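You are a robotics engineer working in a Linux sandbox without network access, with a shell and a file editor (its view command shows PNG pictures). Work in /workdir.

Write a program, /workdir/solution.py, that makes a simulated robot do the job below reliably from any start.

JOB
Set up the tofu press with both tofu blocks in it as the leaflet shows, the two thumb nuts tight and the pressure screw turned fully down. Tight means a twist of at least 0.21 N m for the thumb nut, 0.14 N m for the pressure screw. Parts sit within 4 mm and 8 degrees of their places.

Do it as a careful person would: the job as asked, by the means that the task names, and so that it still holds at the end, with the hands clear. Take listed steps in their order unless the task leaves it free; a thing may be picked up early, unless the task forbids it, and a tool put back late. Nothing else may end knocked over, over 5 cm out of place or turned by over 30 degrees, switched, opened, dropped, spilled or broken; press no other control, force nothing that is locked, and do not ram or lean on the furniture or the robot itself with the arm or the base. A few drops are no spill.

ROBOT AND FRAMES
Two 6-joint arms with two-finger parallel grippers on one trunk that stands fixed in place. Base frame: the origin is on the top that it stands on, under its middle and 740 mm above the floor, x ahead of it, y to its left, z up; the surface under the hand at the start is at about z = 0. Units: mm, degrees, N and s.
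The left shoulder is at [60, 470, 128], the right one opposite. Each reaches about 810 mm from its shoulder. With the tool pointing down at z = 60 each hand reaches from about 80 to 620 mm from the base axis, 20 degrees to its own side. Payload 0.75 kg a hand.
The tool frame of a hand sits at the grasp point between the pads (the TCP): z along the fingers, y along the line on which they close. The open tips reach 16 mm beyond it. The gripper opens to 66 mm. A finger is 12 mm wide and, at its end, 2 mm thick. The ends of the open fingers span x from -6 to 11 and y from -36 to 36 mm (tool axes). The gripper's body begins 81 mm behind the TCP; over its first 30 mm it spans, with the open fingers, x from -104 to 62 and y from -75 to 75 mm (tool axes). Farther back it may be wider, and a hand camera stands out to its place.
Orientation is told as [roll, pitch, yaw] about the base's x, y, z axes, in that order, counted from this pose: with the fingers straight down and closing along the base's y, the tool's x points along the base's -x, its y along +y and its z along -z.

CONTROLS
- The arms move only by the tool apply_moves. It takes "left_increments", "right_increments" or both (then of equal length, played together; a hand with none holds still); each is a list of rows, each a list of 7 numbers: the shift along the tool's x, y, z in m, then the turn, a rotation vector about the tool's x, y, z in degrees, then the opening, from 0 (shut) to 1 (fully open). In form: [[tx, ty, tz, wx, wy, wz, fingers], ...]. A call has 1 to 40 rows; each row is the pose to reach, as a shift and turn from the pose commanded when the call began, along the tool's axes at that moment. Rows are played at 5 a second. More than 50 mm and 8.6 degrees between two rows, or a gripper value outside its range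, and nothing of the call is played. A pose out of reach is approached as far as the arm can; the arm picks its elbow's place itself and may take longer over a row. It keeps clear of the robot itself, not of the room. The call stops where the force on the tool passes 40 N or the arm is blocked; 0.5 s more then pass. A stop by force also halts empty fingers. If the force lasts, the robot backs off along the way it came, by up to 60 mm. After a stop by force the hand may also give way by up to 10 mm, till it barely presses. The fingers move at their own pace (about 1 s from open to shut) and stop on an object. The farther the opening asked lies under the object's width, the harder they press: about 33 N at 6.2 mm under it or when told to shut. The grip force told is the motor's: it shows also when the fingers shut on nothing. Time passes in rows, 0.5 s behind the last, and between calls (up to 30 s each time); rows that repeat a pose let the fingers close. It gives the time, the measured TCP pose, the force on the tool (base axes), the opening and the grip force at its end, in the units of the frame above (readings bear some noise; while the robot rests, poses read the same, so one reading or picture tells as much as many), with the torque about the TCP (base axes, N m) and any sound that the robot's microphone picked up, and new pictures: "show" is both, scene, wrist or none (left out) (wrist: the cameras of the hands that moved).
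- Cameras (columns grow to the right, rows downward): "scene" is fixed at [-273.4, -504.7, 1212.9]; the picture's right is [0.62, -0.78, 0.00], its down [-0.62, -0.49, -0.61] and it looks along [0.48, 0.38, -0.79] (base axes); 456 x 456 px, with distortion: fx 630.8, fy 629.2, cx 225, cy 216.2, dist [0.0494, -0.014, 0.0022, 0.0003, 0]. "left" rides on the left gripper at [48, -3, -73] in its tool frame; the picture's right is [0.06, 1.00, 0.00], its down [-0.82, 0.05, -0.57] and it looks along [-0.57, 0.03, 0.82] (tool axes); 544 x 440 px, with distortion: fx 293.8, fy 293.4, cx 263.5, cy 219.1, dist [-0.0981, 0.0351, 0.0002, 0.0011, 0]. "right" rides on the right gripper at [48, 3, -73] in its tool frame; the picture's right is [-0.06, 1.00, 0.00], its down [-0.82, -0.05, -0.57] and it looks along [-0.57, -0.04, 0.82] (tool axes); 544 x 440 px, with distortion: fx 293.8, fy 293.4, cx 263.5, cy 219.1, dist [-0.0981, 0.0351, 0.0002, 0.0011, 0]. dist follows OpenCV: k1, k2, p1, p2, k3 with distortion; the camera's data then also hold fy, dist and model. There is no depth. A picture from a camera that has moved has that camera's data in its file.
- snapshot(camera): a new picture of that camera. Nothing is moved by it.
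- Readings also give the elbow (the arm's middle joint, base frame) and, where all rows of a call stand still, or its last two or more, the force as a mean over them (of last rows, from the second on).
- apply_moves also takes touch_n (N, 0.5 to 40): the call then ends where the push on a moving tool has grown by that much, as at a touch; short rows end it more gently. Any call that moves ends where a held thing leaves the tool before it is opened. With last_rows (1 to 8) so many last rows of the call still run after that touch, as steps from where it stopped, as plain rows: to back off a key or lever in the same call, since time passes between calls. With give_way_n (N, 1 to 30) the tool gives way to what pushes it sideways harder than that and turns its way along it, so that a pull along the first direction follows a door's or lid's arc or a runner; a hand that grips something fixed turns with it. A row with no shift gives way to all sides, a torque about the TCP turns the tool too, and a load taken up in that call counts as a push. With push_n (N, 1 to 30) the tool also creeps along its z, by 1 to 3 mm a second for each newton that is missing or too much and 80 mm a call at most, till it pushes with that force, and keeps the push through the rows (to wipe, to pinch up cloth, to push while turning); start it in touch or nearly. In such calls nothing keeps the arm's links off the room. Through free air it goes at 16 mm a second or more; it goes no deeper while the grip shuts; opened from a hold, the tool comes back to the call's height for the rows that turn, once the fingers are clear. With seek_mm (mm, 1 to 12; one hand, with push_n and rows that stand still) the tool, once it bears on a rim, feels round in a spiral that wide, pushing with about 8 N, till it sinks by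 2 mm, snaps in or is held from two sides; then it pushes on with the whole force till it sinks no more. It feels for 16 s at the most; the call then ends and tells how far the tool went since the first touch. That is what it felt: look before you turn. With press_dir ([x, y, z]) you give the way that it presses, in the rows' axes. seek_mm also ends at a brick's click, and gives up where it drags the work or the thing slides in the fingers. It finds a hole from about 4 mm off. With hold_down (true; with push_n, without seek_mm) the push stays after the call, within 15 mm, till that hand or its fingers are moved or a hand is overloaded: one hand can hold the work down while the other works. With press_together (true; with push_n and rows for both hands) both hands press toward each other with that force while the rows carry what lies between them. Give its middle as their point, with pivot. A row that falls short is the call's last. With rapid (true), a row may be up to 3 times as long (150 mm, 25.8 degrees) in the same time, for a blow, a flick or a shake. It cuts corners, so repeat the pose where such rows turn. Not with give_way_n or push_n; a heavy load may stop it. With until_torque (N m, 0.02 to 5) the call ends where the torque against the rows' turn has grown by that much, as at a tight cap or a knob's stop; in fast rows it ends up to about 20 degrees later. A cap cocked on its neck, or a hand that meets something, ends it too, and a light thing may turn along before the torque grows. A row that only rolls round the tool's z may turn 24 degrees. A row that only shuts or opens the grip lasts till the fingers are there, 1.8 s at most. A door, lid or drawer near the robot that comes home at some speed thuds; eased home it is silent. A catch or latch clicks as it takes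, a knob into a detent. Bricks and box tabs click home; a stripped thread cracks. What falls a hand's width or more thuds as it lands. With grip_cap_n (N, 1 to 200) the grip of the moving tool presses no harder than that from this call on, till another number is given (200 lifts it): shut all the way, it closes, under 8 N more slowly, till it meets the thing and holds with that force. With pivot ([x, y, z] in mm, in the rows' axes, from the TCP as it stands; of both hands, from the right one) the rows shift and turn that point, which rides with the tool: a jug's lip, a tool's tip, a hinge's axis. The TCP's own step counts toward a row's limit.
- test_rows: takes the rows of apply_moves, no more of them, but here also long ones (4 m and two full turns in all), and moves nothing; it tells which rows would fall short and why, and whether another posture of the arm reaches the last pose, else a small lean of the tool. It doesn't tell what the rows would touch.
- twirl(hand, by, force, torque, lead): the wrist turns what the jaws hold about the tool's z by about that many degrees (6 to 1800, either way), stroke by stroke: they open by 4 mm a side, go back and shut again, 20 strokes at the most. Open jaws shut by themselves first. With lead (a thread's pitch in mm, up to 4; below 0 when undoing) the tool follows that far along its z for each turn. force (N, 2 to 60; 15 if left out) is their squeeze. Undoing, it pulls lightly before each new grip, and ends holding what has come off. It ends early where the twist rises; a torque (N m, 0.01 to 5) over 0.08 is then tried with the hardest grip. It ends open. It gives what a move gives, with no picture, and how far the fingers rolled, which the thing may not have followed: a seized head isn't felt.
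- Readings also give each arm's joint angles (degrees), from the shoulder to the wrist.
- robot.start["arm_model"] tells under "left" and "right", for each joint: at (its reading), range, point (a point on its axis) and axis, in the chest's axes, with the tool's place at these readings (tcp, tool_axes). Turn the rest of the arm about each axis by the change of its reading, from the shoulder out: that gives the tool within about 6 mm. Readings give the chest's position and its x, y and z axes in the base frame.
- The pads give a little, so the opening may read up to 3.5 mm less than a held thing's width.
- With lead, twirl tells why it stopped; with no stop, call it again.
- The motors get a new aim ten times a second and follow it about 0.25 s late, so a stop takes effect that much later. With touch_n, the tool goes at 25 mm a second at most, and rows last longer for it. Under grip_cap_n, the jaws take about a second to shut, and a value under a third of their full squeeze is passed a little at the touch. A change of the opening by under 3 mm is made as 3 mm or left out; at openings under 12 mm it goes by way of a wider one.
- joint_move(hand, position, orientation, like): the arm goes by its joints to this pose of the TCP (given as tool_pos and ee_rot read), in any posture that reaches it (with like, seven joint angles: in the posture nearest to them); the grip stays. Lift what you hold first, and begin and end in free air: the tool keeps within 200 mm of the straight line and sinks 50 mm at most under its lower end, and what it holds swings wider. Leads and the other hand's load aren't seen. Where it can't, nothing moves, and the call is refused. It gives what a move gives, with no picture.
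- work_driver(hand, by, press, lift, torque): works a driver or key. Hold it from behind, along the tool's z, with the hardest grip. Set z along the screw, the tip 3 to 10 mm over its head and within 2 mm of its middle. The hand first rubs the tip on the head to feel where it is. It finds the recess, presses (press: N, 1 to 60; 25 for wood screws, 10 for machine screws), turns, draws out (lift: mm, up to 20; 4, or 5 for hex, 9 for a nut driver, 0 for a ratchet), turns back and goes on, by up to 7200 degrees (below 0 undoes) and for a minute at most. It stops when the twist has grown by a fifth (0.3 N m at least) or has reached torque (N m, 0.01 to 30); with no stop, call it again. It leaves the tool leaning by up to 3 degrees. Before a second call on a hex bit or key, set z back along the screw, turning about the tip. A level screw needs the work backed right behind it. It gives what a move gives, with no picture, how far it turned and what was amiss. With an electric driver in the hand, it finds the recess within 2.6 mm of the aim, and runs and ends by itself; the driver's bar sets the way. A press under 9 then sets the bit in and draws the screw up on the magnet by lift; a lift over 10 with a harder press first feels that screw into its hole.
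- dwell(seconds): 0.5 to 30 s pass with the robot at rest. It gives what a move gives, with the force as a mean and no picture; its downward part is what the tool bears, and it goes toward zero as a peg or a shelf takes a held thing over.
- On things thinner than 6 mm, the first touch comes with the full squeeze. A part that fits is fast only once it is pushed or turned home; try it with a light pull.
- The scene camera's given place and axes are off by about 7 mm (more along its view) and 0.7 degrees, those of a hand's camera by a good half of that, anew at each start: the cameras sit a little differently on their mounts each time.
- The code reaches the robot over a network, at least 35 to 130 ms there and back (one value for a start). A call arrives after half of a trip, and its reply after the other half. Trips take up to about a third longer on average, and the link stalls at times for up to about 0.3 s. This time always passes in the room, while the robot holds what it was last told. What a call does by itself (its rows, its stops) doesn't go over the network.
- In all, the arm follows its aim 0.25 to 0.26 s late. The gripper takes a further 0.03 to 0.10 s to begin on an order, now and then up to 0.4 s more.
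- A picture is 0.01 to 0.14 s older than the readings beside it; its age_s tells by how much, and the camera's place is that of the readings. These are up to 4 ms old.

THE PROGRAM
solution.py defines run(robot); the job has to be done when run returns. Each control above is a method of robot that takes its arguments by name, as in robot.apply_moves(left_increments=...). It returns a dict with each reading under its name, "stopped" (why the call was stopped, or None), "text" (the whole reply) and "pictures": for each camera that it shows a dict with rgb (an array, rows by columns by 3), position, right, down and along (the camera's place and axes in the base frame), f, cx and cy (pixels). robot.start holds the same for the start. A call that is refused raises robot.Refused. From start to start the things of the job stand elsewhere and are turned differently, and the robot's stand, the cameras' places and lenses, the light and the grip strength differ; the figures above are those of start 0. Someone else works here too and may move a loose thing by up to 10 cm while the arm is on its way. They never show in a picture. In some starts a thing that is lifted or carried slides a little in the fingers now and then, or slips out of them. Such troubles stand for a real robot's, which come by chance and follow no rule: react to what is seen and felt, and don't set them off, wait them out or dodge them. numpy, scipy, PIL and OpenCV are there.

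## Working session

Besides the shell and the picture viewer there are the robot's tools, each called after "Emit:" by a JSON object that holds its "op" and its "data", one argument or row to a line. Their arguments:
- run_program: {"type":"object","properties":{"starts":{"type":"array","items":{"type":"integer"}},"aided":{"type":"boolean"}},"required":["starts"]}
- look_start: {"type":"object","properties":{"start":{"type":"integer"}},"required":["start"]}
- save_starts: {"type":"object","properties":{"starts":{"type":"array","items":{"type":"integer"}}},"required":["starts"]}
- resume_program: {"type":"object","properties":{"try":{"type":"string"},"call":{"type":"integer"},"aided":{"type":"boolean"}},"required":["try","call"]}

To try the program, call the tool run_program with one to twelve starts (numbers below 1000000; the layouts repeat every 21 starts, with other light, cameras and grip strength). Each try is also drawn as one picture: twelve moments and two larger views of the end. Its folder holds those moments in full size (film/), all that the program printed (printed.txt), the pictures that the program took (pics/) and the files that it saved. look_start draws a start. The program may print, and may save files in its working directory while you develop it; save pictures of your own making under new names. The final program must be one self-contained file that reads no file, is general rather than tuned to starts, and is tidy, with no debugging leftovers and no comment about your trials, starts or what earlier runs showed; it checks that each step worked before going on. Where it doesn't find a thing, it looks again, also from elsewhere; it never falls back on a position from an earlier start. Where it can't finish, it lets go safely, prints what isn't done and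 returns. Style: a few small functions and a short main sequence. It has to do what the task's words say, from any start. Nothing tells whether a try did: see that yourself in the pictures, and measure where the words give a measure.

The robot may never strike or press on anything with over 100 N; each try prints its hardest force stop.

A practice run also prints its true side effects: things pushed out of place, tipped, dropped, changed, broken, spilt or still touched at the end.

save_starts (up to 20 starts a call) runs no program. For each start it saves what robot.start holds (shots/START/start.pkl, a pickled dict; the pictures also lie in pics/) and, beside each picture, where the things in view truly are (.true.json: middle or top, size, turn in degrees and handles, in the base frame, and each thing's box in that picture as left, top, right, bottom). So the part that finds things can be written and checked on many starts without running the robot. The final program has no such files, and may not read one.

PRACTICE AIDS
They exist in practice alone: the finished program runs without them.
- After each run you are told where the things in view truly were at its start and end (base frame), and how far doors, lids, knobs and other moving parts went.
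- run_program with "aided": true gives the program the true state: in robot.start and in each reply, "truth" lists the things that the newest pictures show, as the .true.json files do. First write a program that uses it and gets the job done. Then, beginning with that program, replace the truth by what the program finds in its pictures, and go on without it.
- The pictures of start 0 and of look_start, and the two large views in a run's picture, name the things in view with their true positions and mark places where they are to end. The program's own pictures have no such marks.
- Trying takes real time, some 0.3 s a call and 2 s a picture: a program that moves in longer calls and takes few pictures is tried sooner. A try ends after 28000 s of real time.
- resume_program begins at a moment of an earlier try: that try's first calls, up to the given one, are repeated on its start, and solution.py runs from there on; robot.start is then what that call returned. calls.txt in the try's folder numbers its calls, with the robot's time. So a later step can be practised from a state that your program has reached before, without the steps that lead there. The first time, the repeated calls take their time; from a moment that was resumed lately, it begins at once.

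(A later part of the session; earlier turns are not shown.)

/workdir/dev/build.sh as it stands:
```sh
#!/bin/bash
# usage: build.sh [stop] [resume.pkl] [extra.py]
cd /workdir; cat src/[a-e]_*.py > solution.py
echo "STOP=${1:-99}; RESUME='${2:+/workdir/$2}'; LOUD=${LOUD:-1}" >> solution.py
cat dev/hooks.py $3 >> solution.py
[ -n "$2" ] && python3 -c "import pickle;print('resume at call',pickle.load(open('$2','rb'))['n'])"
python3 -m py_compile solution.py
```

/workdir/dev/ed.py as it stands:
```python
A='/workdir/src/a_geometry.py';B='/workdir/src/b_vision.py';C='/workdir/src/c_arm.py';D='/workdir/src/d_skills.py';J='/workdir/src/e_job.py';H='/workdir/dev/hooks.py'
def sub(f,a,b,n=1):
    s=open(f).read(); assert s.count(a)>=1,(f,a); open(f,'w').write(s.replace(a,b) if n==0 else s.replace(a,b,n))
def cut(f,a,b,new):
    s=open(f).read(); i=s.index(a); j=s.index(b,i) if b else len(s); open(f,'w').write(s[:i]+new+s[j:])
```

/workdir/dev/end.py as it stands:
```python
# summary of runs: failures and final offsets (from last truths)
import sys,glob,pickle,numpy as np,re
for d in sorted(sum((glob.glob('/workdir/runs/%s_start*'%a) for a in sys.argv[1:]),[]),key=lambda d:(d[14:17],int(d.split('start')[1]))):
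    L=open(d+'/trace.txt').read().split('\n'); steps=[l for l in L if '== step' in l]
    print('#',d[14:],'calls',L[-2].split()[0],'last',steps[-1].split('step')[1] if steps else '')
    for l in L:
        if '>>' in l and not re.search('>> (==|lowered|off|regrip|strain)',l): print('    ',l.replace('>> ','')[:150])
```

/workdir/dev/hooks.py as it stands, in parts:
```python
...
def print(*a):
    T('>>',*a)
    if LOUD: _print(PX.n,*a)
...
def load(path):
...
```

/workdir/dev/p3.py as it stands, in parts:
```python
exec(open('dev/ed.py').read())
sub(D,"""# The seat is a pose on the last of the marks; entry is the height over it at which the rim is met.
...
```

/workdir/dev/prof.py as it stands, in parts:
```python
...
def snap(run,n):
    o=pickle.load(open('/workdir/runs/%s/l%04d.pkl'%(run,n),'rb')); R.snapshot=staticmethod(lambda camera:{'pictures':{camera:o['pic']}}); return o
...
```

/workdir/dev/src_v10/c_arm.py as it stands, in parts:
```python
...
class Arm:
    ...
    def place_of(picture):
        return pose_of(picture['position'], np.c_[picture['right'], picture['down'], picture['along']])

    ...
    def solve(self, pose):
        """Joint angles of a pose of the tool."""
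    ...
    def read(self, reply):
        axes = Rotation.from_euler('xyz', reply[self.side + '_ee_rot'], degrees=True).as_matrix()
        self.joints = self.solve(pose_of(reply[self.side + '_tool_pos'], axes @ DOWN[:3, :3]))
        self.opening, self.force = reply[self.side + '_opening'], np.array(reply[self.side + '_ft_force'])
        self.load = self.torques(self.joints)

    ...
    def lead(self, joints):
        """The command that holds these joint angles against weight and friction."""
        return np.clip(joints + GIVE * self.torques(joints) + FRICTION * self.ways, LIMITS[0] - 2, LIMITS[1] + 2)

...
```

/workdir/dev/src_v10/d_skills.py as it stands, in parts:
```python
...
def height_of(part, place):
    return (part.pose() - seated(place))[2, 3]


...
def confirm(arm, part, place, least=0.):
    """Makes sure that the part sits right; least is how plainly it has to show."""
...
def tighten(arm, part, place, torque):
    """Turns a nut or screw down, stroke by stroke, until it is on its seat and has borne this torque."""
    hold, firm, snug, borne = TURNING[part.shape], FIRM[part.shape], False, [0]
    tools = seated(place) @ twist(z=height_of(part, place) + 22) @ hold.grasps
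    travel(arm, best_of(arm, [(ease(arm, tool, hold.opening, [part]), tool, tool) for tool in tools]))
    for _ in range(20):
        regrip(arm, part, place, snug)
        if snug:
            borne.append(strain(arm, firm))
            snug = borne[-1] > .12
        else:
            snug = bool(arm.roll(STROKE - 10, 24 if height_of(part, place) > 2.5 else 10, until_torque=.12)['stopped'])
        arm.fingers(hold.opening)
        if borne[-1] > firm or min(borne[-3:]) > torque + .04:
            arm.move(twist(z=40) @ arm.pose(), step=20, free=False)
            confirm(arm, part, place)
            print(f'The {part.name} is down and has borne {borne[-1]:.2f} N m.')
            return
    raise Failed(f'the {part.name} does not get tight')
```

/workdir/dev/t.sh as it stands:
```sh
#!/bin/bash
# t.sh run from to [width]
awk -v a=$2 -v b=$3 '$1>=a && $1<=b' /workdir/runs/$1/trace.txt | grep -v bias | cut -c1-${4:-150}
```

View /workdir/dev/m1.png

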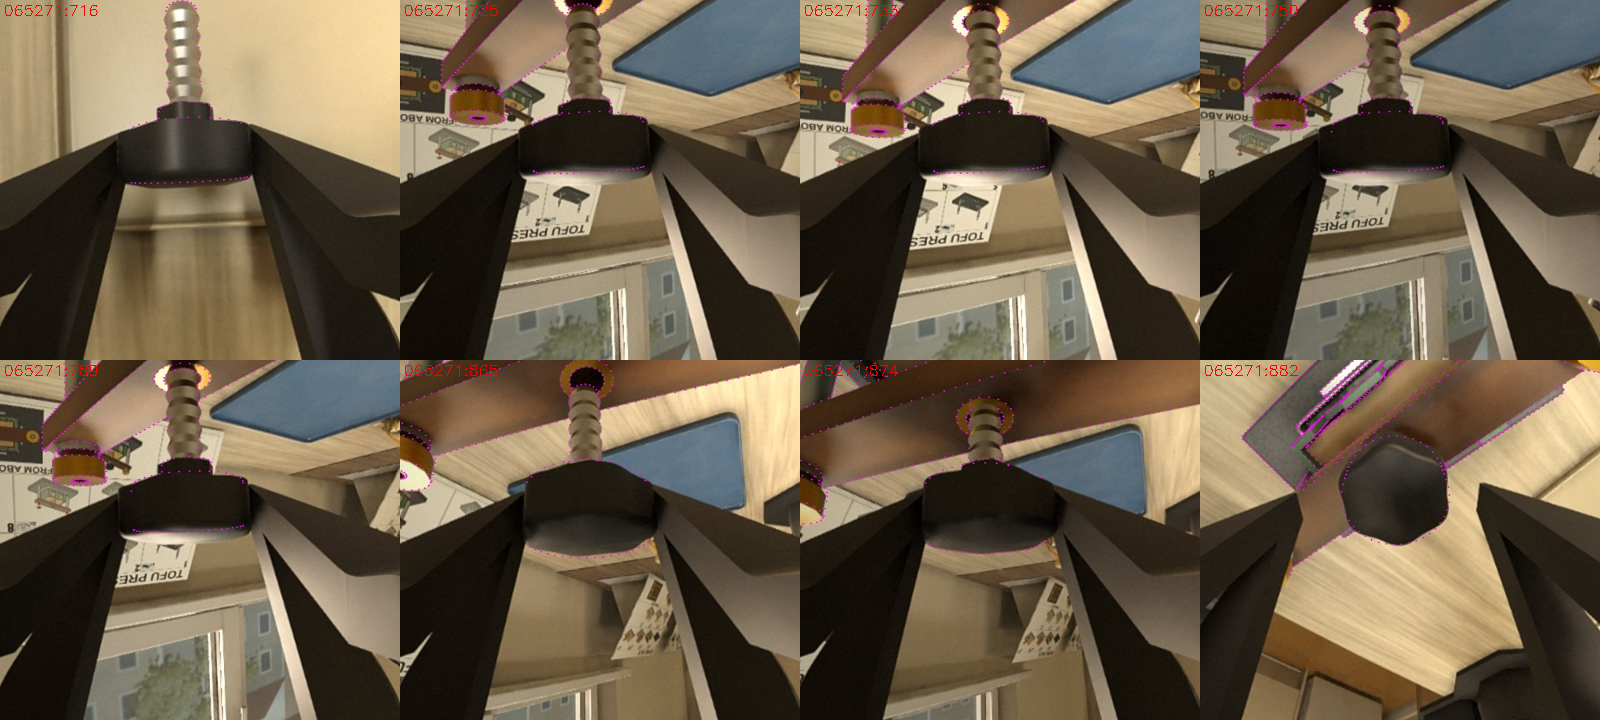

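```bash
cd /workdir && python3 - <<'E'
exec(open('dev/ed.py').read())
sub(D,"""            confirm(arm, part, place)
            print(""","""            if height_of(part, place) > 1.5:
                confirm(arm, part, place)
            print(""")
E
LOUD=0 dev/build.sh
```

```text
(no output)
```

Emit:
{"op": "run_program", "data": {
  "starts": [272,273,274,275,276,277,278,279,280,281,282,283],
  "aided": true
}}

```text
start 272: the program ran to its end; ended at 1534 s after 939 calls; force stops 0; side effects: none; picture: runs/066_start272/film.png
truly, at the start (base frame, mm): tofu press base middle [300.0, 28.0, 71.0], turned 106.0 degrees; drip pan middle [271.0, 310.0, 14.0], turned -90.0 degrees; tofu mold middle [374.0, 310.0, 35.0], turned -90.0 degrees; tofu block middle [455.0, 339.0, 24.0], turned 23.0 degrees; tofu block middle [469.0, 265.0, 24.0], turned -90.0 degrees; pressing plate middle [256.0, -295.0, 19.0], turned -93.0 degrees; cross bar middle [326.0, -299.0, 12.0], turned -93.0 degrees; nylon washer middle [428.0, -234.0, 15.0], turned -93.0 degrees; nylon washer middle [425.0, -294.0, 15.0], turned -93.0 degrees; thumb nut middle [237.0, -200.0, 12.0], turned 33.0 degrees; thumb nut middle [236.0, -395.0, 12.0], turned 126.0 degrees; pressure screw middle [386.0, -393.0, 24.0], turned -52.0 degrees; beige prep tray middle [359.0, -301.0, 15.0], turned -93.0 degrees; blue prep tray middle [366.0, 300.0, 6.0], turned -90.0 degrees; tofu press leaflet middle [636.0, 0.0, 133.0], turned -90.0 degrees
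truly, at the end (base frame, mm): tofu press base middle [239.0, -18.0, 71.0], turned 171.0 degrees; drip pan middle [239.0, -19.0, 32.0], turned -9.0 degrees; tofu mold middle [239.0, -19.0, 57.0], turned -9.0 degrees; tofu block middle [264.0, -23.0, 54.0], turned -9.0 degrees; tofu block middle [213.0, -15.0, 54.0], turned -9.0 degrees; pressing plate middle [239.0, -19.0, 89.0], turned -9.0 degrees; cross bar middle [239.0, -18.0, 120.0], turned 171.0 degrees; thumb nut middle [330.0, -32.0, 140.0], turned 39.0 degrees; thumb nut middle [148.0, -4.0, 140.0], turned 178.0 degrees; pressure screw middle [239.0, -18.0, 133.0], turned -142.0 degrees; napkin middle [322.0, 514.0, 17.0], its own corners [[263.0, 577.0, 1.0], [244.0, 437.0, 1.0], [401.0, 448.0, 1.0], [384.0, 594.0, 1.0]], 25% lying open; blue prep tray middle [366.0, 300.0, 6.0], turned -90.0 degrees; beige prep tray middle [359.0, -301.0, 15.0], turned -93.0 degrees; bamboo peg middle [247.0, 775.0, 52.0], turned -90.0 degrees; bamboo peg middle [203.0, 775.0, 52.0], turned -90.0 degrees; bamboo peg middle [159.0, 775.0, 52.0], turned -90.0 degrees
last step 11 pressure screw calls 939

start 273: the program ran to its end; ended at 1232 s after 847 calls; force stops 0; side effects: none; picture: runs/066_start273/film.png
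truly, at the start (base frame, mm): tofu press base middle [290.0, 47.0, 71.0], turned -14.0 degrees; drip pan middle [257.0, 359.0, 14.0], turned 81.0 degrees; tofu mold middle [366.0, 327.0, 35.0], turned -90.0 degrees; tofu block middle [461.0, 372.0, 24.0], turned -90.0 degrees; tofu block middle [471.0, 295.0, 24.0], turned -139.0 degrees; pressing plate middle [263.0, -250.0, 19.0], turned -90.0 degrees; cross bar middle [333.0, -250.0, 12.0], turned -90.0 degrees; nylon washer middle [431.0, -180.0, 15.0], turned -90.0 degrees; nylon washer middle [431.0, -240.0, 15.0], turned -90.0 degrees; thumb nut middle [497.0, -170.0, 12.0], turned 57.0 degrees; thumb nut middle [385.0, -218.0, 12.0], turned 11.0 degrees; pressure screw middle [513.0, -337.0, 24.0], turned 29.0 degrees; beige prep tray middle [366.0, -250.0, 15.0], turned -90.0 degrees; blue prep tray middle [358.0, 317.0, 6.0], turned -90.0 degrees; tofu press leaflet middle [641.0, -15.0, 133.0], turned -91.0 degrees
truly, at the end (base frame, mm): tofu press base middle [242.0, -22.0, 71.0], turned -9.0 degrees; drip pan middle [242.0, -22.0, 32.0], turned -9.0 degrees; tofu mold middle [243.0, -22.0, 57.0], turned -9.0 degrees; tofu block middle [268.0, -25.0, 54.0], turned 171.0 degrees; tofu block middle [217.0, -17.0, 54.0], turned -9.0 degrees; pressing plate middle [242.0, -21.0, 89.0], turned -9.0 degrees; cross bar middle [243.0, -22.0, 120.0], turned 171.0 degrees; nylon washer middle [152.0, -8.0, 130.0], turned -35.0 degrees; nylon washer middle [333.0, -36.0, 130.0], turned -13.0 degrees; thumb nut middle [333.0, -35.0, 140.0], turned -29.0 degrees; thumb nut middle [151.0, -8.0, 140.0], turned 47.0 degrees; pressure screw middle [243.0, -22.0, 133.0], turned -147.0 degrees; napkin middle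 [322.0, 564.0, 17.0], its own corners [[263.0, 627.0, 1.0], [244.0, 487.0, 1.0], [401.0, 498.0, 1.0], [384.0, 644.0, 1.0]], 25% lying open; blue prep tray middle [358.0, 317.0, 6.0], turned -90.0 degrees; beige prep tray middle [366.0, -250.0, 15.0], turned -90.0 degrees
last step 11 pressure screw calls 847

start 274: the program ran to its end; ended at 1390 s after 935 calls; force stops 0; side effects: none; picture: runs/066_start274/film.png
truly, at the start (base frame, mm): tofu press base middle [340.0, 75.0, 71.0], turned -12.0 degrees; drip pan middle [263.0, 399.0, 14.0], turned -94.0 degrees; tofu mold middle [366.0, 416.0, 35.0], turned -94.0 degrees; tofu block middle [355.0, 303.0, 24.0], turned 139.0 degrees; tofu block middle [458.0, 341.0, 24.0], turned -94.0 degrees; pressing plate middle [250.0, -147.0, 19.0], turned -78.0 degrees; cross bar middle [326.0, -201.0, 12.0], turned -89.0 degrees; nylon washer middle [423.0, -129.0, 15.0], turned -89.0 degrees; nylon washer middle [424.0, -189.0, 15.0], turned -89.0 degrees; thumb nut middle [377.0, -181.0, 12.0], turned 116.0 degrees; thumb nut middle [275.0, -237.0, 12.0], turned 100.0 degrees; pressure screw middle [386.0, -313.0, 24.0], turned -99.0 degrees; beige prep tray middle [359.0, -200.0, 15.0], turned -89.0 degrees; blue prep tray middle [358.0, 383.0, 6.0], turned -94.0 degrees; tofu press leaflet middle [643.0, 184.0, 133.0], turned -88.0 degrees
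truly, at the end (base frame, mm): tofu press base middle [236.0, -21.0, 71.0], turned -5.0 degrees; drip pan middle [235.0, -21.0, 32.0], turned 175.0 degrees; tofu mold middle [237.0, -21.0, 57.0], turned -6.0 degrees; tofu block middle [211.0, -17.0, 54.0], turned 175.0 degrees; tofu block middle [263.0, -22.0, 54.0], turned 174.0 degrees; pressing plate middle [237.0, -20.0, 89.0], turned -5.0 degrees; cross bar middle [237.0, -20.0, 120.0], turned 175.0 degrees; thumb nut middle [328.0, -28.0, 140.0], turned 149.0 degrees; thumb nut middle [145.0, -13.0, 140.0], turned 117.0 degrees; pressure screw middle [237.0, -20.0, 133.0], turned -115.0 degrees; blue prep tray middle [358.0, 383.0, 6.0], turned -94.0 degrees; napkin middle [322.0, 614.0, 17.0], its own corners [[263.0, 677.0, 1.0], [244.0, 537.0, 1.0], [401.0, 548.0, 1.0], [384.0, 694.0, 1.0]], 25% lying open; beige prep tray middle [359.0, -215.0, 15.0], turned -88.0 degrees
last step 11 pressure screw calls 935

start 275: the program ran to its end; ended at 1217 s after 838 calls; force stops 0; side effects: none; picture: runs/066_start275/film.png
truly, at the start (base frame, mm): tofu press base middle [315.0, -2.0, 71.0], turned -175.0 degrees; drip pan middle [248.0, 300.0, 14.0], turned -82.0 degrees; tofu mold middle [360.0, 274.0, 35.0], turned 103.0 degrees; tofu block middle [419.0, 397.0, 24.0], turned 7.0 degrees; tofu block middle [450.0, 283.0, 24.0], turned -82.0 degrees; pressing plate middle [258.0, -239.0, 19.0], turned -93.0 degrees; cross bar middle [328.0, -242.0, 12.0], turned -93.0 degrees; nylon washer middle [429.0, -177.0, 15.0], turned -93.0 degrees; nylon washer middle [426.0, -237.0, 15.0], turned -93.0 degrees; thumb nut middle [417.0, -348.0, 12.0], turned -172.0 degrees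; thumb nut middle [479.0, -240.0, 12.0], turned -93.0 degrees; pressure screw middle [472.0, -305.0, 24.0], turned -136.0 degrees; beige prep tray middle [361.0, -244.0, 15.0], turned -93.0 degrees; blue prep tray middle [343.0, 303.0, 6.0], turned -82.0 degrees; tofu press leaflet middle [649.0, 92.0, 133.0], turned -90.0 degrees
truly, at the end (base frame, mm): tofu press base middle [244.0, -22.0, 71.0], turned 175.0 degrees; drip pan middle [244.0, -22.0, 32.0], turned -5.0 degrees; tofu mold middle [244.0, -22.0, 57.0], turned 175.0 degrees; tofu block middle [269.0, -23.0, 54.0], turned -5.0 degrees; tofu block middle [218.0, -18.0, 54.0], turned -5.0 degrees; pressing plate middle [243.0, -21.0, 89.0], turned -5.0 degrees; cross bar middle [244.0, -21.0, 120.0], turned 175.0 degrees; nylon washer middle [153.0, -14.0, 130.0], turned -41.0 degrees; thumb nut middle [336.0, -30.0, 140.0], turned -159.0 degrees; thumb nut middle [152.0, -14.0, 140.0], turned -123.0 degrees; pressure screw middle [244.0, -21.0, 133.0], turned -108.0 degrees; napkin middle [322.0, 564.0, 17.0], its own corners [[263.0, 627.0, 1.0], [244.0, 487.0, 1.0], [401.0, 498.0, 1.0], [384.0, 644.0, 1.0]], 25% lying open; blue prep tray middle [343.0, 303.0, 6.0], turned -82.0 degrees; beige prep tray middle [359.0, -245.0, 15.0], turned -93.0 degrees
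last step 11 pressure screw calls 838

start 276: the program ran to its end; ended at 1247 s after 849 calls; force stops 0; side effects: none; picture: runs/066_start276/film.png
truly, at the start (base frame, mm): tofu press base middle [328.0, 19.0, 71.0], turned 115.0 degrees; drip pan middle [268.0, 310.0, 14.0], turned 89.0 degrees; tofu mold middle [374.0, 310.0, 35.0], turned -90.0 degrees; tofu block middle [469.0, 355.0, 24.0], turned -90.0 degrees; tofu block middle [438.0, 216.0, 24.0], turned -90.0 degrees; pressing plate middle [257.0, -286.0, 19.0], turned -93.0 degrees; cross bar middle [327.0, -290.0, 12.0], turned -93.0 degrees; nylon washer middle [429.0, -225.0, 15.0], turned -93.0 degrees; nylon washer middle [426.0, -285.0, 15.0], turned -93.0 degrees; thumb nut middle [497.0, -213.0, 12.0], turned 131.0 degrees; thumb nut middle [483.0, -382.0, 12.0], turned -6.0 degrees; pressure screw middle [517.0, -275.0, 20.0], turned -176.0 degrees; beige prep tray middle [360.0, -292.0, 15.0], turned -93.0 degrees; blue prep tray middle [366.0, 300.0, 6.0], turned -90.0 degrees; tofu press leaflet middle [648.0, -24.0, 133.0], turned -90.0 degrees; napkin middle [322.0, 514.0, 17.0], its own corners [[263.0, 577.0, 1.0], [244.0, 437.0, 1.0], [401.0, 448.0, 1.0], [384.0, 594.0, 1.0]], 25% lying open
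truly, at the end (base frame, mm): tofu press base middle [241.0, -27.0, 71.0], turned 166.0 degrees; drip pan middle [241.0, -28.0, 32.0], turned 166.0 degrees; tofu mold middle [241.0, -27.0, 57.0], turned -14.0 degrees; tofu block middle [215.0, -20.0, 54.0], turned -14.0 degrees; tofu block middle [266.0, -33.0, 54.0], turned 166.0 degrees; pressing plate middle [240.0, -27.0, 89.0], turned -14.0 degrees; cross bar middle [242.0, -27.0, 120.0], turned 166.0 degrees; thumb nut middle [331.0, -49.0, 140.0], turned 123.0 degrees; thumb nut middle [152.0, -5.0, 140.0], turned 43.0 degrees; pressure screw middle [242.0, -27.0, 133.0], turned -109.0 degrees; napkin middle [322.0, 514.0, 17.0], its own corners [[263.0, 577.0, 1.0], [244.0, 437.0, 1.0], [401.0, 448.0, 1.0], [384.0, 594.0, 1.0]], 25% lying open; blue prep tray middle [366.0, 300.0, 6.0], turned -90.0 degrees; beige prep tray middle [361.0, -292.0, 15.0], turned -93.0 degrees
last step 11 pressure screw calls 849

start 277: the program ran to its end; ended at 1336 s after 941 calls; force stops 0; side effects: none; picture: runs/066_start277/film.png
truly, at the start (base frame, mm): tofu press base middle [324.0, 9.0, 71.0], turned -61.0 degrees; drip pan middle [221.0, 310.0, 14.0], turned -90.0 degrees; tofu mold middle [324.0, 310.0, 35.0], turned -90.0 degrees; tofu block middle [419.0, 355.0, 24.0], turned -90.0 degrees; tofu block middle [418.0, 226.0, 24.0], turned -28.0 degrees; pressing plate middle [213.0, -300.0, 19.0], turned -90.0 degrees; cross bar middle [283.0, -300.0, 12.0], turned -90.0 degrees; nylon washer middle [381.0, -230.0, 15.0], turned -90.0 degrees; nylon washer middle [381.0, -290.0, 15.0], turned -90.0 degrees; thumb nut middle [341.0, -397.0, 12.0], turned 35.0 degrees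; thumb nut middle [433.0, -253.0, 12.0], turned -44.0 degrees; pressure screw middle [437.0, -357.0, 24.0], turned 73.0 degrees; beige prep tray middle [316.0, -300.0, 15.0], turned -90.0 degrees; tofu press leaflet middle [587.0, 45.0, 133.0], turned -90.0 degrees; blue prep tray middle [316.0, 300.0, 6.0], turned -90.0 degrees
truly, at the end (base frame, mm): tofu press base middle [230.0, -24.0, 71.0], turned -5.0 degrees; drip pan middle [229.0, -23.0, 32.0], turned -5.0 degrees; tofu mold middle [230.0, -23.0, 57.0], turned -5.0 degrees; tofu block middle [255.0, -24.0, 54.0], turned 175.0 degrees; tofu block middle [205.0, -20.0, 54.0], turned -5.0 degrees; pressing plate middle [230.0, -23.0, 89.0], turned -5.0 degrees; cross bar middle [230.0, -24.0, 120.0], turned 175.0 degrees; thumb nut middle [322.0, -32.0, 140.0], turned 95.0 degrees; thumb nut middle [139.0, -15.0, 140.0], turned 29.0 degrees; pressure screw middle [230.0, -24.0, 133.0], turned -108.0 degrees; napkin middle [272.0, 514.0, 17.0], its own corners [[213.0, 577.0, 1.0], [194.0, 437.0, 1.0], [351.0, 448.0, 1.0], [334.0, 594.0, 1.0]], 25% lying open; beige prep tray middle [316.0, -300.0, 15.0], turned -90.0 degrees; blue prep tray middle [316.0, 300.0, 6.0], turned -90.0 degrees
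last step 11 pressure screw calls 941

start 278: the program ran to its end; ended at 1206 s after 810 calls; force stops 0; side effects: none; picture: runs/066_start278/film.png
truly, at the start (base frame, mm): tofu press base middle [340.0, 13.0, 71.0], turned 3.0 degrees; drip pan middle [271.0, 360.0, 14.0], turned -90.0 degrees; tofu mold middle [374.0, 360.0, 35.0], turned -90.0 degrees; tofu block middle [476.0, 360.0, 24.0], turned 60.0 degrees; tofu block middle [478.0, 277.0, 24.0], turned -178.0 degrees; pressing plate middle [257.0, -237.0, 19.0], turned -94.0 degrees; cross bar middle [326.0, -242.0, 12.0], turned -94.0 degrees; nylon washer middle [429.0, -180.0, 15.0], turned -94.0 degrees; nylon washer middle [425.0, -239.0, 15.0], turned -94.0 degrees; thumb nut middle [485.0, -326.0, 12.0], turned 56.0 degrees; thumb nut middle [478.0, -243.0, 12.0], turned -94.0 degrees; pressure screw middle [264.0, -133.0, 24.0], turned 29.0 degrees; beige prep tray middle [359.0, -245.0, 15.0], turned -94.0 degrees; tofu press leaflet middle [649.0, 54.0, 133.0], turned -89.0 degrees; blue prep tray middle [366.0, 350.0, 6.0], turned -90.0 degrees
truly, at the end (base frame, mm): tofu press base middle [233.0, -29.0, 71.0], turned -8.0 degrees; drip pan middle [233.0, -30.0, 32.0], turned -8.0 degrees; tofu mold middle [234.0, -30.0, 57.0], turned -8.0 degrees; tofu block middle [260.0, -33.0, 54.0], turned -8.0 degrees; tofu block middle [210.0, -25.0, 54.0], turned -8.0 degrees; pressing plate middle [234.0, -30.0, 89.0], turned -8.0 degrees; cross bar middle [233.0, -28.0, 120.0], turned 172.0 degrees; nylon washer middle [142.0, -16.0, 130.0], turned -34.0 degrees; nylon washer middle [324.0, -41.0, 130.0], turned -18.0 degrees; thumb nut middle [142.0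, -16.0, 140.0], turned 136.0 degrees; thumb nut middle [324.0, -42.0, 140.0], turned -118.0 degrees; pressure screw middle [233.0, -28.0, 133.0], turned -139.0 degrees; blue prep tray middle [366.0, 350.0, 6.0], turned -90.0 degrees; napkin middle [322.0, 564.0, 17.0], its own corners [[263.0, 627.0, 1.0], [244.0, 487.0, 1.0], [401.0, 498.0, 1.0], [384.0, 644.0, 1.0]], 25% lying open; beige prep tray middle [359.0, -245.0, 15.0], turned -94.0 degrees
last step 11 pressure screw calls 810

start 279: the program ran to its end; ended at 1328 s after 864 calls; force stops 0; side effects: none; picture: runs/066_start279/film.png
truly, at the start (base frame, mm): tofu press base middle [330.0, -4.0, 71.0], turned -20.0 degrees; drip pan middle [271.0, 360.0, 14.0], turned -90.0 degrees; tofu mold middle [374.0, 360.0, 35.0], turned -90.0 degrees; tofu block middle [455.0, 370.0, 24.0], turned 9.0 degrees; tofu block middle [476.0, 277.0, 24.0], turned -105.0 degrees; pressing plate middle [258.0, -254.0, 19.0], turned -87.0 degrees; cross bar middle [328.0, -251.0, 12.0], turned -87.0 degrees; nylon washer middle [423.0, -177.0, 15.0], turned -87.0 degrees; nylon washer middle [425.0, -237.0, 15.0], turned -87.0 degrees; thumb nut middle [475.0, -175.0, 12.0], turned -87.0 degrees; thumb nut middle [469.0, -254.0, 12.0], turned 92.0 degrees; pressure screw middle [563.0, -227.0, 14.0], turned 137.0 degrees; beige prep tray middle [361.0, -250.0, 15.0], turned -87.0 degrees; tofu press leaflet middle [636.0, 63.0, 133.0], turned -90.0 degrees; blue prep tray middle [366.0, 350.0, 6.0], turned -90.0 degrees
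truly, at the end (base frame, mm): tofu press base middle [239.0, -18.0, 71.0], turned -7.0 degrees; drip pan middle [239.0, -19.0, 32.0], turned -7.0 degrees; tofu mold middle [239.0, -17.0, 57.0], turned -7.0 degrees; tofu block middle [264.0, -20.0, 54.0], turned -7.0 degrees; tofu block middle [213.0, -15.0, 54.0], turned -7.0 degrees; pressing plate middle [239.0, -17.0, 89.0], turned -7.0 degrees; cross bar middle [239.0, -18.0, 120.0], turned 173.0 degrees; nylon washer middle [331.0, -30.0, 130.0], turned -4.0 degrees; nylon washer middle [149.0, -7.0, 130.0], turned -19.0 degrees; thumb nut middle [148.0, -7.0, 140.0], turned -180.0 degrees; thumb nut middle [331.0, -29.0, 140.0], turned 48.0 degrees; pressure screw middle [239.0, -18.0, 133.0], turned 142.0 degrees; blue prep tray middle [366.0, 350.0, 6.0], turned -90.0 degrees; napkin middle [322.0, 564.0, 17.0], its own corners [[263.0, 627.0, 1.0], [244.0, 487.0, 1.0], [401.0, 498.0, 1.0], [384.0, 644.0, 1.0]], 25% lying open; beige prep tray middle [361.0, -250.0, 15.0], turned -88.0 degrees
last step 11 pressure screw calls 864

start 280: the program ran to its end; ended at 1262 s after 897 calls; force stops 0; side effects: none; picture: runs/066_start280/film.png
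truly, at the start (base frame, mm): tofu press base middle [382.0, 43.0, 71.0], turned -174.0 degrees; drip pan middle [247.0, 294.0, 14.0], turned -94.0 degrees; tofu mold middle [350.0, 287.0, 35.0], turned -94.0 degrees; tofu block middle [432.0, 325.0, 24.0], turned -103.0 degrees; tofu block middle [442.0, 236.0, 24.0], turned -94.0 degrees; pressing plate middle [256.0, -310.0, 19.0], turned -91.0 degrees; cross bar middle [326.0, -311.0, 12.0], turned -91.0 degrees; nylon washer middle [425.0, -243.0, 15.0], turned -91.0 degrees; nylon washer middle [424.0, -303.0, 15.0], turned -91.0 degrees; thumb nut middle [494.0, -380.0, 12.0], turned 142.0 degrees; thumb nut middle [279.0, -209.0, 12.0], turned -1.0 degrees; pressure screw middle [379.0, -248.0, 24.0], turned -3.0 degrees; blue prep tray middle [341.0, 278.0, 6.0], turned -94.0 degrees; beige prep tray middle [359.0, -312.0, 15.0], turned -91.0 degrees; tofu press leaflet middle [634.0, 133.0, 133.0], turned -93.0 degrees; napkin middle [322.0, 514.0, 17.0], its own corners [[263.0, 577.0, 1.0], [244.0, 437.0, 1.0], [401.0, 448.0, 1.0], [384.0, 594.0, 1.0]], 25% lying open
truly, at the end (base frame, mm): tofu press base middle [247.0, -17.0, 71.0], turned 177.0 degrees; drip pan middle [247.0, -18.0, 32.0], turned -3.0 degrees; tofu mold middle [247.0, -16.0, 57.0], turned -3.0 degrees; tofu block middle [271.0, -17.0, 54.0], turned 177.0 degrees; tofu block middle [222.0, -15.0, 54.0], turned -3.0 degrees; pressing plate middle [247.0, -16.0, 89.0], turned -3.0 degrees; cross bar middle [247.0, -17.0, 120.0], turned 177.0 degrees; nylon washer middle [340.0, -22.0, 130.0], turned -13.0 degrees; nylon washer middle [156.0, -12.0, 130.0], turned -21.0 degrees; thumb nut middle [155.0, -12.0, 140.0], turned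 -150.0 degrees; thumb nut middle [339.0, -22.0, 140.0], turned 70.0 degrees; pressure screw middle [247.0, -17.0, 133.0], turned 156.0 degrees; napkin middle [322.0, 514.0, 17.0], its own corners [[263.0, 577.0, 1.0], [244.0, 437.0, 1.0], [401.0, 448.0, 1.0], [384.0, 594.0, 1.0]], 25% lying open; beige prep tray middle [359.0, -312.0, 15.0], turned -91.0 degrees; blue prep tray middle [341.0, 278.0, 6.0], turned -94.0 degrees; bamboo peg middle [247.0, 775.0, 52.0], turned -90.0 degrees
last step 11 pressure screw calls 897

start 281: the program ran to its end; ended at 1178 s after 805 calls; force stops 0; side effects: none; picture: runs/066_start281/film.png
truly, at the start (base frame, mm): tofu press base middle [341.0, 9.0, 71.0], turned -36.0 degrees; drip pan middle [246.0, 295.0, 14.0], turned -87.0 degrees; tofu mold middle [348.0, 300.0, 35.0], turned -87.0 degrees; tofu block middle [441.0, 349.0, 24.0], turned -87.0 degrees; tofu block middle [445.0, 260.0, 24.0], turned -87.0 degrees; pressing plate middle [264.0, -259.0, 19.0], turned -120.0 degrees; cross bar middle [357.0, -308.0, 12.0], turned 85.0 degrees; nylon washer middle [424.0, -236.0, 15.0], turned -96.0 degrees; nylon washer middle [417.0, -296.0, 15.0], turned -96.0 degrees; thumb nut middle [476.0, -242.0, 12.0], turned -96.0 degrees; thumb nut middle [463.0, -398.0, 12.0], turned 111.0 degrees; pressure screw middle [262.0, -381.0, 24.0], turned -106.0 degrees; beige prep tray middle [352.0, -299.0, 15.0], turned -96.0 degrees; blue prep tray middle [341.0, 290.0, 6.0], turned -87.0 degrees; tofu press leaflet middle [644.0, -20.0, 133.0], turned -90.0 degrees
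truly, at the end (base frame, mm): tofu press base middle [237.0, -32.0, 71.0], turned -6.0 degrees; drip pan middle [237.0, -32.0, 32.0], turned -6.0 degrees; tofu mold middle [236.0, -32.0, 57.0], turned -5.0 degrees; tofu block middle [211.0, -30.0, 54.0], turned -5.0 degrees; tofu block middle [262.0, -31.0, 54.0], turned 175.0 degrees; pressing plate middle [236.0, -32.0, 89.0], turned -6.0 degrees; cross bar middle [238.0, -32.0, 120.0], turned -6.0 degrees; nylon washer middle [146.0, -22.0, 130.0], turned -30.0 degrees; thumb nut middle [329.0, -42.0, 140.0], turned -126.0 degrees; thumb nut middle [146.0, -22.0, 140.0], turned -179.0 degrees; pressure screw middle [238.0, -32.0, 133.0], turned -68.0 degrees; napkin middle [322.0, 514.0, 17.0], its own corners [[263.0, 577.0, 1.0], [244.0, 437.0, 1.0], [401.0, 448.0, 1.0], [384.0, 594.0, 1.0]], 25% lying open; blue prep tray middle [341.0, 290.0, 6.0], turned -87.0 degrees; beige prep tray middle [352.0, -299.0, 15.0], turned -96.0 degrees
last step 11 pressure screw calls 805

start 282: the program ran to its end; ended at 1301 s after 898 calls; force stops 1, the hardest at 40 N; side effects: none; picture: runs/066_start282/film.png
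truly, at the start (base frame, mm): tofu press base middle [309.0, -8.0, 71.0], turned -119.0 degrees; drip pan middle [245.0, 270.0, 14.0], turned -89.0 degrees; tofu mold middle [348.0, 271.0, 35.0], turned -89.0 degrees; tofu block middle [442.0, 336.0, 24.0], turned 55.0 degrees; tofu block middle [401.0, 173.0, 24.0], turned -88.0 degrees; pressing plate middle [261.0, -335.0, 19.0], turned -88.0 degrees; cross bar middle [331.0, -332.0, 12.0], turned -88.0 degrees; nylon washer middle [426.0, -259.0, 15.0], turned -88.0 degrees; nylon washer middle [428.0, -319.0, 15.0], turned -88.0 degrees; thumb nut middle [479.0, -257.0, 12.0], turned -88.0 degrees; thumb nut middle [488.0, -366.0, 12.0], turned 164.0 degrees; pressure screw middle [268.0, -249.0, 18.0], turned -70.0 degrees; blue prep tray middle [340.0, 261.0, 6.0], turned -89.0 degrees; beige prep tray middle [364.0, -331.0, 15.0], turned -88.0 degrees; tofu press leaflet middle [642.0, -1.0, 133.0], turned -91.0 degrees
truly, at the end (base frame, mm): tofu press base middle [238.0, -18.0, 71.0], turned 174.0 degrees; drip pan middle [238.0, -19.0, 32.0], turned -6.0 degrees; tofu mold middle [239.0, -19.0, 57.0], turned -6.0 degrees; tofu block middle [214.0, -16.0, 54.0], turned 174.0 degrees; tofu block middle [264.0, -21.0, 54.0], turned 174.0 degrees; pressing plate middle [239.0, -18.0, 89.0], turned -6.0 degrees; cross bar middle [239.0, -18.0, 120.0], turned 174.0 degrees; thumb nut middle [329.0, -28.0, 140.0], turned -168.0 degrees; thumb nut middle [146.0, -8.0, 140.0], turned -136.0 degrees; pressure screw middle [239.0, -18.0, 133.0], turned 177.0 degrees; napkin middle [322.0, 514.0, 17.0], its own corners [[263.0, 577.0, 1.0], [244.0, 437.0, 1.0], [401.0, 448.0, 1.0], [384.0, 594.0, 1.0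]], 25% lying open; beige prep tray middle [364.0, -331.0, 15.0], turned -88.0 degrees; blue prep tray middle [340.0, 261.0, 6.0], turned -89.0 degrees
last step 11 pressure screw calls 898

start 283: the program ran to its end; ended at 1284 s after 868 calls; force stops 0; side effects: none; picture: runs/066_start283/film.png
truly, at the start (base frame, mm): tofu press base middle [323.0, 48.0, 71.0], turned 174.0 degrees; drip pan middle [253.0, 296.0, 14.0], turned -91.0 degrees; tofu mold middle [356.0, 295.0, 35.0], turned -91.0 degrees; tofu block middle [451.0, 339.0, 24.0], turned -91.0 degrees; tofu block middle [437.0, 260.0, 24.0], turned -6.0 degrees; pressing plate middle [256.0, -295.0, 19.0], turned -93.0 degrees; cross bar middle [326.0, -298.0, 12.0], turned -93.0 degrees; nylon washer middle [427.0, -233.0, 15.0], turned -93.0 degrees; nylon washer middle [424.0, -293.0, 15.0], turned -93.0 degrees; thumb nut middle [476.0, -289.0, 12.0], turned -9.0 degrees; thumb nut middle [378.0, -309.0, 12.0], turned 117.0 degrees; pressure screw middle [425.0, -422.0, 30.0], turned 109.0 degrees; beige prep tray middle [359.0, -300.0, 15.0], turned -93.0 degrees; blue prep tray middle [348.0, 285.0, 6.0], turned -91.0 degrees; tofu press leaflet middle [640.0, 23.0, 133.0], turned -88.0 degrees
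truly, at the end (base frame, mm): tofu press base middle [248.0, -24.0, 71.0], turned 175.0 degrees; drip pan middle [248.0, -24.0, 32.0], turned -5.0 degrees; tofu mold middle [247.0, -24.0, 57.0], turned -5.0 degrees; tofu block middle [272.0, -27.0, 54.0], turned 175.0 degrees; tofu block middle [220.0, -22.0, 54.0], turned -5.0 degrees; pressing plate middle [247.0, -24.0, 89.0], turned -4.0 degrees; cross bar middle [247.0, -23.0, 120.0], turned 175.0 degrees; thumb nut middle [156.0, -16.0, 140.0], turned -30.0 degrees; thumb nut middle [339.0, -31.0, 140.0], turned -151.0 degrees; pressure screw middle [247.0, -23.0, 133.0], turned -123.0 degrees; napkin middle [322.0, 514.0, 17.0], its own corners [[263.0, 577.0, 1.0], [244.0, 437.0, 1.0], [401.0, 448.0, 1.0], [384.0, 594.0, 1.0]], 25% lying open; beige prep tray middle [359.0, -300.0, 15.0], turned -93.0 degrees; blue prep tray middle [348.0, 285.0, 6.0], turned -91.0 degrees; bamboo peg middle [247.0, 775.0, 52.0], turned -90.0 degrees; bamboo peg middle [203.0, 775.0, 52.0], turned -90.0 degrees; bamboo peg middle [159.0, 775.0, 52.0], turned -90.0 degrees
last step 11 pressure screw calls 868
```

```bash
cd /workdir; python3 dev/end.py 066 | grep -v "has borne" | cut -c1-170; grep -n "stopped" runs/066_start282/trace.txt | grep -v torque | cut -c1-260
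```

```text
# 066_start272 calls 939 last  11 pressure screw
# 066_start273 calls 847 last  11 pressure screw
# 066_start274 calls 935 last  11 pressure screw
     555 second nut: the thumb nut is no longer there
     771 pressure screw: the right arm was stopped: stopped in row 10 (right hand): the held thing left the tool; the commanded pose is now the measured on
# 066_start275 calls 838 last  11 pressure screw
# 066_start276 calls 849 last  11 pressure screw
# 066_start277 calls 941 last  11 pressure screw
     127 mold: the mold does not sit right
     186 first tofu block: the fingers shut to 0 mm on the tofu block
# 066_start278 calls 810 last  11 pressure screw
# 066_start279 calls 864 last  11 pressure screw
     37 drip pan: the drip pan is no longer there
     633 second nut: the right arm was stopped: stopped in row 25 (right hand): the held thing left the tool; the commanded pose is now the measured one
# 066_start280 calls 897 last  11 pressure screw
# 066_start281 calls 805 last  11 pressure screw
# 066_start282 calls 898 last  11 pressure screw
     271 pressing plate: the pressing plate is no longer there
     449 first nut: the right arm was stopped: stopped in row 2 (right hand): the force on the tool passed its limit at 40 N (the readings are from after t
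# 066_start283 calls 868 last  11 pressure screw
     676 pressure screw: the fingers shut to 18 mm on the pressure screw
731:449 apply r [332.9 -21.  161. ] F [ 1.   3.  -0.9] M 0.0 op 27.3 25.8  stopped in row 2 (right hand): the force on the tool passed its limit at 40 N (the readings are from after the stop); the commanded pose is now the measured one
732:449 >> first nut: the right arm was stopped: stopped in row 2 (right hand): the force on the tool passed its limit at 40 N (the readings are from after the stop); the commanded pose is now the measured one
```

```bash
cd /workdir && dev/t.sh 066_start282 436 475 150 | grep -v "obs base\|obs cross" | head -50; dev/t.sh 066_start277 112 150 170 | grep -E ">>|obs mold"
```

```text
436 apply r [ 477.7 -262.    63.1] F [-0.5  0.  -4. ] M -0.02 op 28.1 25.6 
437    obs thumb nut 0.7671874070972984 r0.77 s0.91/42 shift [ 0.   0.   0.1 -0.1 -0.2  0.1] at [ 483.5 -252.5   42.6]
438 test every row is in reach
439 apply r [332.1 -22.7 203.5] F [ -6.7 -12.   -5.7] M 0.05 op 28.1 26.0 
440    obs thumb nut 0.6368627850786791 r0.64 s0.80/42 r0.64 s0.83/43 shift [ 0.   0.  -0.   0.1 -0.   0. ] at [330.4 -13.9 183.7]
441 apply r [333.5 -20.2 186.3] F [4.4 8.  2.3] M -0.05 op 28.1 26.0 
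442 apply r [334.3 -20.9 181.7] F [6.  9.7 3.5] M 0.0 op 28.1 26.0 
443 apply r [334.2 -21.4 174.2] F [ 7.6 11.2  2.8] M 0.06 op 28.1 26.5 
444 apply r [333.9 -21.6 171.6] F [ 8.1 11.7  2.4] M -0.09 op 28.1 26.0 
445 apply r [333.6 -21.4 168.8] F [ 8.3 13.   3.1] M 0.1 op 28.1 26.1 
445    glide True [0.3 0.1 0.1] [ 0.3 -0.4  0.2]
445 >> lowered thumb nut 14.5 [-0.3 -0.1 14.4] [ 0.4  0.3 -0.2]
446    obs thumb nut 0.5548621169317383 r0.62 s0.79/42 r0.55 s0.55/51 r0.73 s0.98/44 shift [ 0.2 -0.   0.   0.5 -0.7  0.1] at [331.9 -12.6 149.1]
447 apply r [332.3 -20.6 168.4] F [6.  9.1 2.7] M 0.07 op 28.1 25.8 
448 apply r [334.7 -21.  163.8] F [ 5.7 10.   3.1] M -0.04 op 28.1 26.1 
449 apply r [332.9 -21.  161. ] F [ 1.   3.  -0.9] M 0.0 op 27.3 25.8  stopped in row 2 (right hand): the force on the tool passed its limit at 40 N (
449 >> first nut: the right arm was stopped: stopped in row 2 (right hand): the force on the tool passed its limit at 40 N (the readings are from afte
450 apply l [260.8 426.5 259.1] F [-0.1 -0.3  0. ] M 0.0 op 65.9 0.0 
451 apply r [331.9 -18.7 211.2] F [-0.7 -0.3  0.3] M 0.06 op 27.3 25.8 
452    obs thumb nut 0.6483149664725527 r0.60 s0.26/42 r0.69 s0.34/42 r0.65 s0.83/46 shift [ 0.7  0.1 -0.4  1.1  1.7  4.3] at [331.  -10.6 191.8]
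453 test every row is in reach
454 apply r [332.7 -22.2 196.7] F [-1.6 -2.3  0.2] M 0.07 op 27.3 25.8 
455    obs thumb nut 0.6216103246765499 r0.66 s0.85/46 r0.62 s0.62/47 r0.77 s0.97/44 shift [-0.  -0.   0.  -0.1  0.1  1.5] at [331.3 -15.3 176.1]
456 apply r [336.8 -12.9 182.5] F [-2.1 -2.  -0.2] M 0.04 op 27.3 26.1 
457 apply r [338.7 -12.9 187.5] F [-1.4 -1.3 -0.1] M -0.04 op 27.3 26.0 
458 apply r [339.9 -12.8 165.8] F [ 7.3 11.6  2.1] M 0.07 op 26.9 26.1 
458    glide True [-0.4 -0.   3.6] [ 0.3 -1.2 -0.1]
458 >> lowered thumb nut 14.5 [ 0.4  0.  10.9] [0.7 1.  0.1]
459    obs thumb nut 0.6418472396191305 r0.64 s0.80/46 r0.62 s0.82/44 shift [ 0.  -0.   0.  -0.2  0.1 -0.2] at [338.3  -5.3 145.3]
460 apply r [340.2 -12.2 163.7] F [ 6.9 13.   2. ] M -0.11 op 26.9 26.2 
461 apply r [339.5 -13.2 163.4] F [-1.8 -4.9 -4.5] M 0.0 op 26.9 26.9 
462 apply r [339.6 -13.2 163.1] F [5.2 9.4 7.7] M -0.1 op 26.9 25.9 
462    glide False [-0.  -0.1 -6.8] [-0.2 -0.1  0.1]
462 >> lowered thumb nut 1.5 [0.  0.1 8.3] [-0.2  0.1 -0.2]
463 apply r [341.3 -12.8 162.5] F [2.5 4.  1.8] M 0.0 op 26.9 26.4 {'until_torque': 0.15}
464 apply r [341.5 -13.3 166.3] F [ -6.9 -10.8  -4. ] M -0.1 op 26.9 26.0 
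465 apply r [341.2 -12.1 187.8] F [-0.9 -1.2  1.4] M 0.02 op 26.9 26.2 
466 apply r [337.8 -17.6 179.9] F [ 2.5  5.6 -0.8] M -0.03 op 26.9 26.0 
467 apply r [337.7 -17.1 183. ] F [3.8 5.5 0.1] M -0.07 op 26.9 26.3 
468    obs thumb nut 0.6180803666310637 r0.62 s0.82/44 r0.60 s0.84/42 shift [ 0.  -0.  -0.1  0.1 -0.1  0.4] at [336.3 -10.  162.6]
469 apply r [335.1 -22.2 190. ] F [ 2.9  3.7 -1.1] M 0.06 op 26.9 25.7 
470 apply r [335.3 -18.5 189.6] F [ 4.4  6.3 -0.3] M 0.0 op 26.9 25.5 
471 apply r [335.4 -18.7 184.7] F [ 6.7 12.9  3.6] M 0.04 op 26.9 25.7 
472 apply r [335.  -20.2 179.2] F [ 7.7 13.   2.9] M -0.05 op 26.9 26.0 
473 apply r [334.  -19.7 174.2] F [4.4 8.2 0.8] M 0.08 op 26.9 26.6 
474 apply r [334.6 -18.8 167.3] F [ 8.  12.3  2.6] M 0.02 op 26.9 26.2 
474    glide True [ 0.4 -1.   2.3] [0.2 0.8 0. ]
474 >> lowered thumb nut 14.5 [-0.4  1.  12.2] [-0.1 -0.8 -0. ]
475    obs thumb nut 0.6193241892904919 r0.62 s0.74/43 r0.80 s0.92/44 shift [ 0.  -0.   0.  -0.1  0.   0.2] at [333.2 -10.8 147.1]
116 >> lowered mold 9 [-0.1  0.7  5.9] [-0.   0.2  0.3]
121 >> lowered mold 0.0 [-1.3  2.4  1.5] [ 0.3  0.2 -0.3]
122    obs mold 0.6947256298218355 r0.69 s0.76/196 r0.65 s0.78/200 shift [-0.   0.1 -0.   0.1  0.  -0. ] at [234.8 -14.1  27. ]
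127    obs mold 0.8118418699821048 r0.81 s0.87/354 r0.79 s0.87/336 shift [ 1.2 -2.8  0.5  0.2  0.1  0.1] at [234.7 -13.8  26.3]
127 >> off mold [ 1.2 -2.8  0.5  0.2  0.1  0.1]
127 >> mold: the mold does not sit right
133    obs mold 0.834376084979493 r0.83 s0.94/397 shift [ 0.  -0.   0.  -0.1 -0.   0.1] at [234.4 -13.7  26.3]
136    obs mold 0.7391524824038558 r0.74 s0.71/297 r0.78 s0.81/293 r0.74 s0.73/296 r0.78 s0.83/297 shift [-0. -0. -0. -0.  0.  0.] at [234.5 -13.8  26.3]
138    obs mold 0.7077380307934493 r0.71 s0.77/253 r0.70 s0.77/253 shift [-0. -0.  0. -0.  0. -0.] at [234.7 -13.7  26.4]
148    obs mold 0.6727995931970199 r0.67 s0.81/169 r0.66 s0.81/165 shift [ 0.  -0.1  0.2 -0.   0.3 -0.1] at [233.7 -12.9  61.5]
```

```bash
cd /workdir && python3 - <<'E'
import pickle,glob
last=None
for f in sorted(glob.glob('runs/066_start274/l*.pkl')):
    d=pickle.load(open(f,'rb'))
    t=[t['centre'] for t in d['truth'] if t['name']=='beige prep tray']
    if t and t[0]!=last: print(d['n'],t[0]); last=t[0]
E
grep -E "== step" runs/066_start274/trace.txt
```

```text
3 [359.0, -200.0, 15.0]
456 [359.0, -202.0, 15.0]
469 [359.0, -208.0, 15.0]
482 [359.0, -210.0, 15.0]
494 [359.0, -213.0, 15.0]
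519 [359.0, -214.0, 15.0]
532 [359.0, -215.0, 15.0]
0 >> == step 0 base
51 >> == step 1 drip pan
93 >> == step 2 mold
129 >> == step 3 first tofu block
173 >> == step 4 second tofu block
213 >> == step 5 pressing plate
273 >> == step 6 cross bar
337 >> == step 7 first washer
372 >> == step 8 second washer
406 >> == step 9 first nut
552 >> == step 10 second nut
719 >> == step 11 pressure screw
```

```bash
cd /workdir && sed -n 448,472p runs/066_start282/calls.txt | cut -c1-220; python3 - <<'E'
exec(open('/workdir/dev/prof.py').read().split("if __name__")[0])
np.set_printoptions(precision=1,suppress=True,linewidth=200)
b=load('/workdir/runs/066_start282/ck10.pkl'); a=b.right
print(a.belief.mean[a.bias])
for n in (440,446,452,455,459,468,475):
    o=snap('066_start282',n); j=a.solve(a.place_of(o['pic'])@inv(a.given)); print(n,j,a.lead(j),o['tcp'][:3,3],[t['centre'] for t in o['truth'] if t['name'] in('tofu press base','thumb nut')])
E
```

```text
448 648.4 s apply_moves
449 649.3 s apply_moves
450 650.2 s apply_moves
451 652.0 s apply_moves
452 652.1 s snapshot
453 653.0 s test_rows
454 654.3 s apply_moves
455 654.4 s snapshot
456 656.6 s apply_moves
457 657.6 s apply_moves
458 658.6 s apply_moves
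459 658.7 s snapshot
460 660.8 s apply_moves
461 661.7 s apply_moves
462 662.7 s apply_moves
463 665.1 s apply_moves
464 666.1 s apply_moves
465 667.0 s apply_moves
466 676.3 s apply_moves
467 678.1 s apply_moves
468 678.2 s snapshot
469 680.6 s apply_moves
470 681.6 s apply_moves
471 682.5 s apply_moves
472 683.5 s apply_moves
[-0.1 -0.4  0.1  2.3 -2.8 -1.2 -1.4 -0.6 -0.1]
440 [ 59.4  42.2  29.7  -2.  110.2 -42.4] [ 59.4  41.5  28.5  -1.9 110.2 -42.2] [329.9 -12.8 206.7] [[236.0, -11.0, 71.0], [327.0, -17.0, 190.0], [488.0, -366.0, 12.0]]
446 [ 59.4  40.5  39.7  -2.1 102.7 -42.9] [ 59.4  39.8  38.4  -2.  102.8 -42.6] [331.4 -10.9 172. ] [[236.0, -11.0, 71.0], [329.0, -15.0, 156.0], [488.0, -366.0, 12.0]]
452 [ 59.5  48.2  16.6  -1.8 117.5 -42.3] [ 59.5  47.4  15.4  -1.8 117.5 -42.1] [330.1  -8.6 215.2] [[236.0, -11.0, 71.0], [328.0, -13.0, 199.0], [488.0, -366.0, 12.0]]
455 [ 59.3  50.2  16.   -2.2 119.2 -38. ] [ 59.3  49.4  14.8  -2.1 119.3 -37.7] [331.1 -12.1 199.3] [[236.0, -11.0, 71.0], [327.0, -20.0, 168.0], [488.0, -366.0, 12.0]]
459 [ 59.3  48.7  25.1  -2.4 111.  -37. ] [ 59.3  47.9  23.9  -2.3 111.  -36.8] [338.1  -2.3 168.5] [[236.0, -11.0, 71.0], [339.0, -1.0, 171.0], [488.0, -366.0, 12.0]]
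468 [ 59.1  50.9  17.3  -2.  116.9 -37.3] [ 59.1  50.1  16.1  -1.9 117.  -37. ] [336.2  -6.9 185.9] [[236.0, -11.0, 71.0], [332.0, -14.0, 169.0], [488.0, -366.0, 12.0]]
475 [ 59.2  42.5  36.4  -1.6 104.8 -37. ] [ 59.2  41.8  35.1  -1.5 104.9 -36.7] [333.   -8.2 170.4] [[236.0, -11.0, 71.0], [329.0, -14.0, 154.0], [488.0, -366.0, 12.0]]
```

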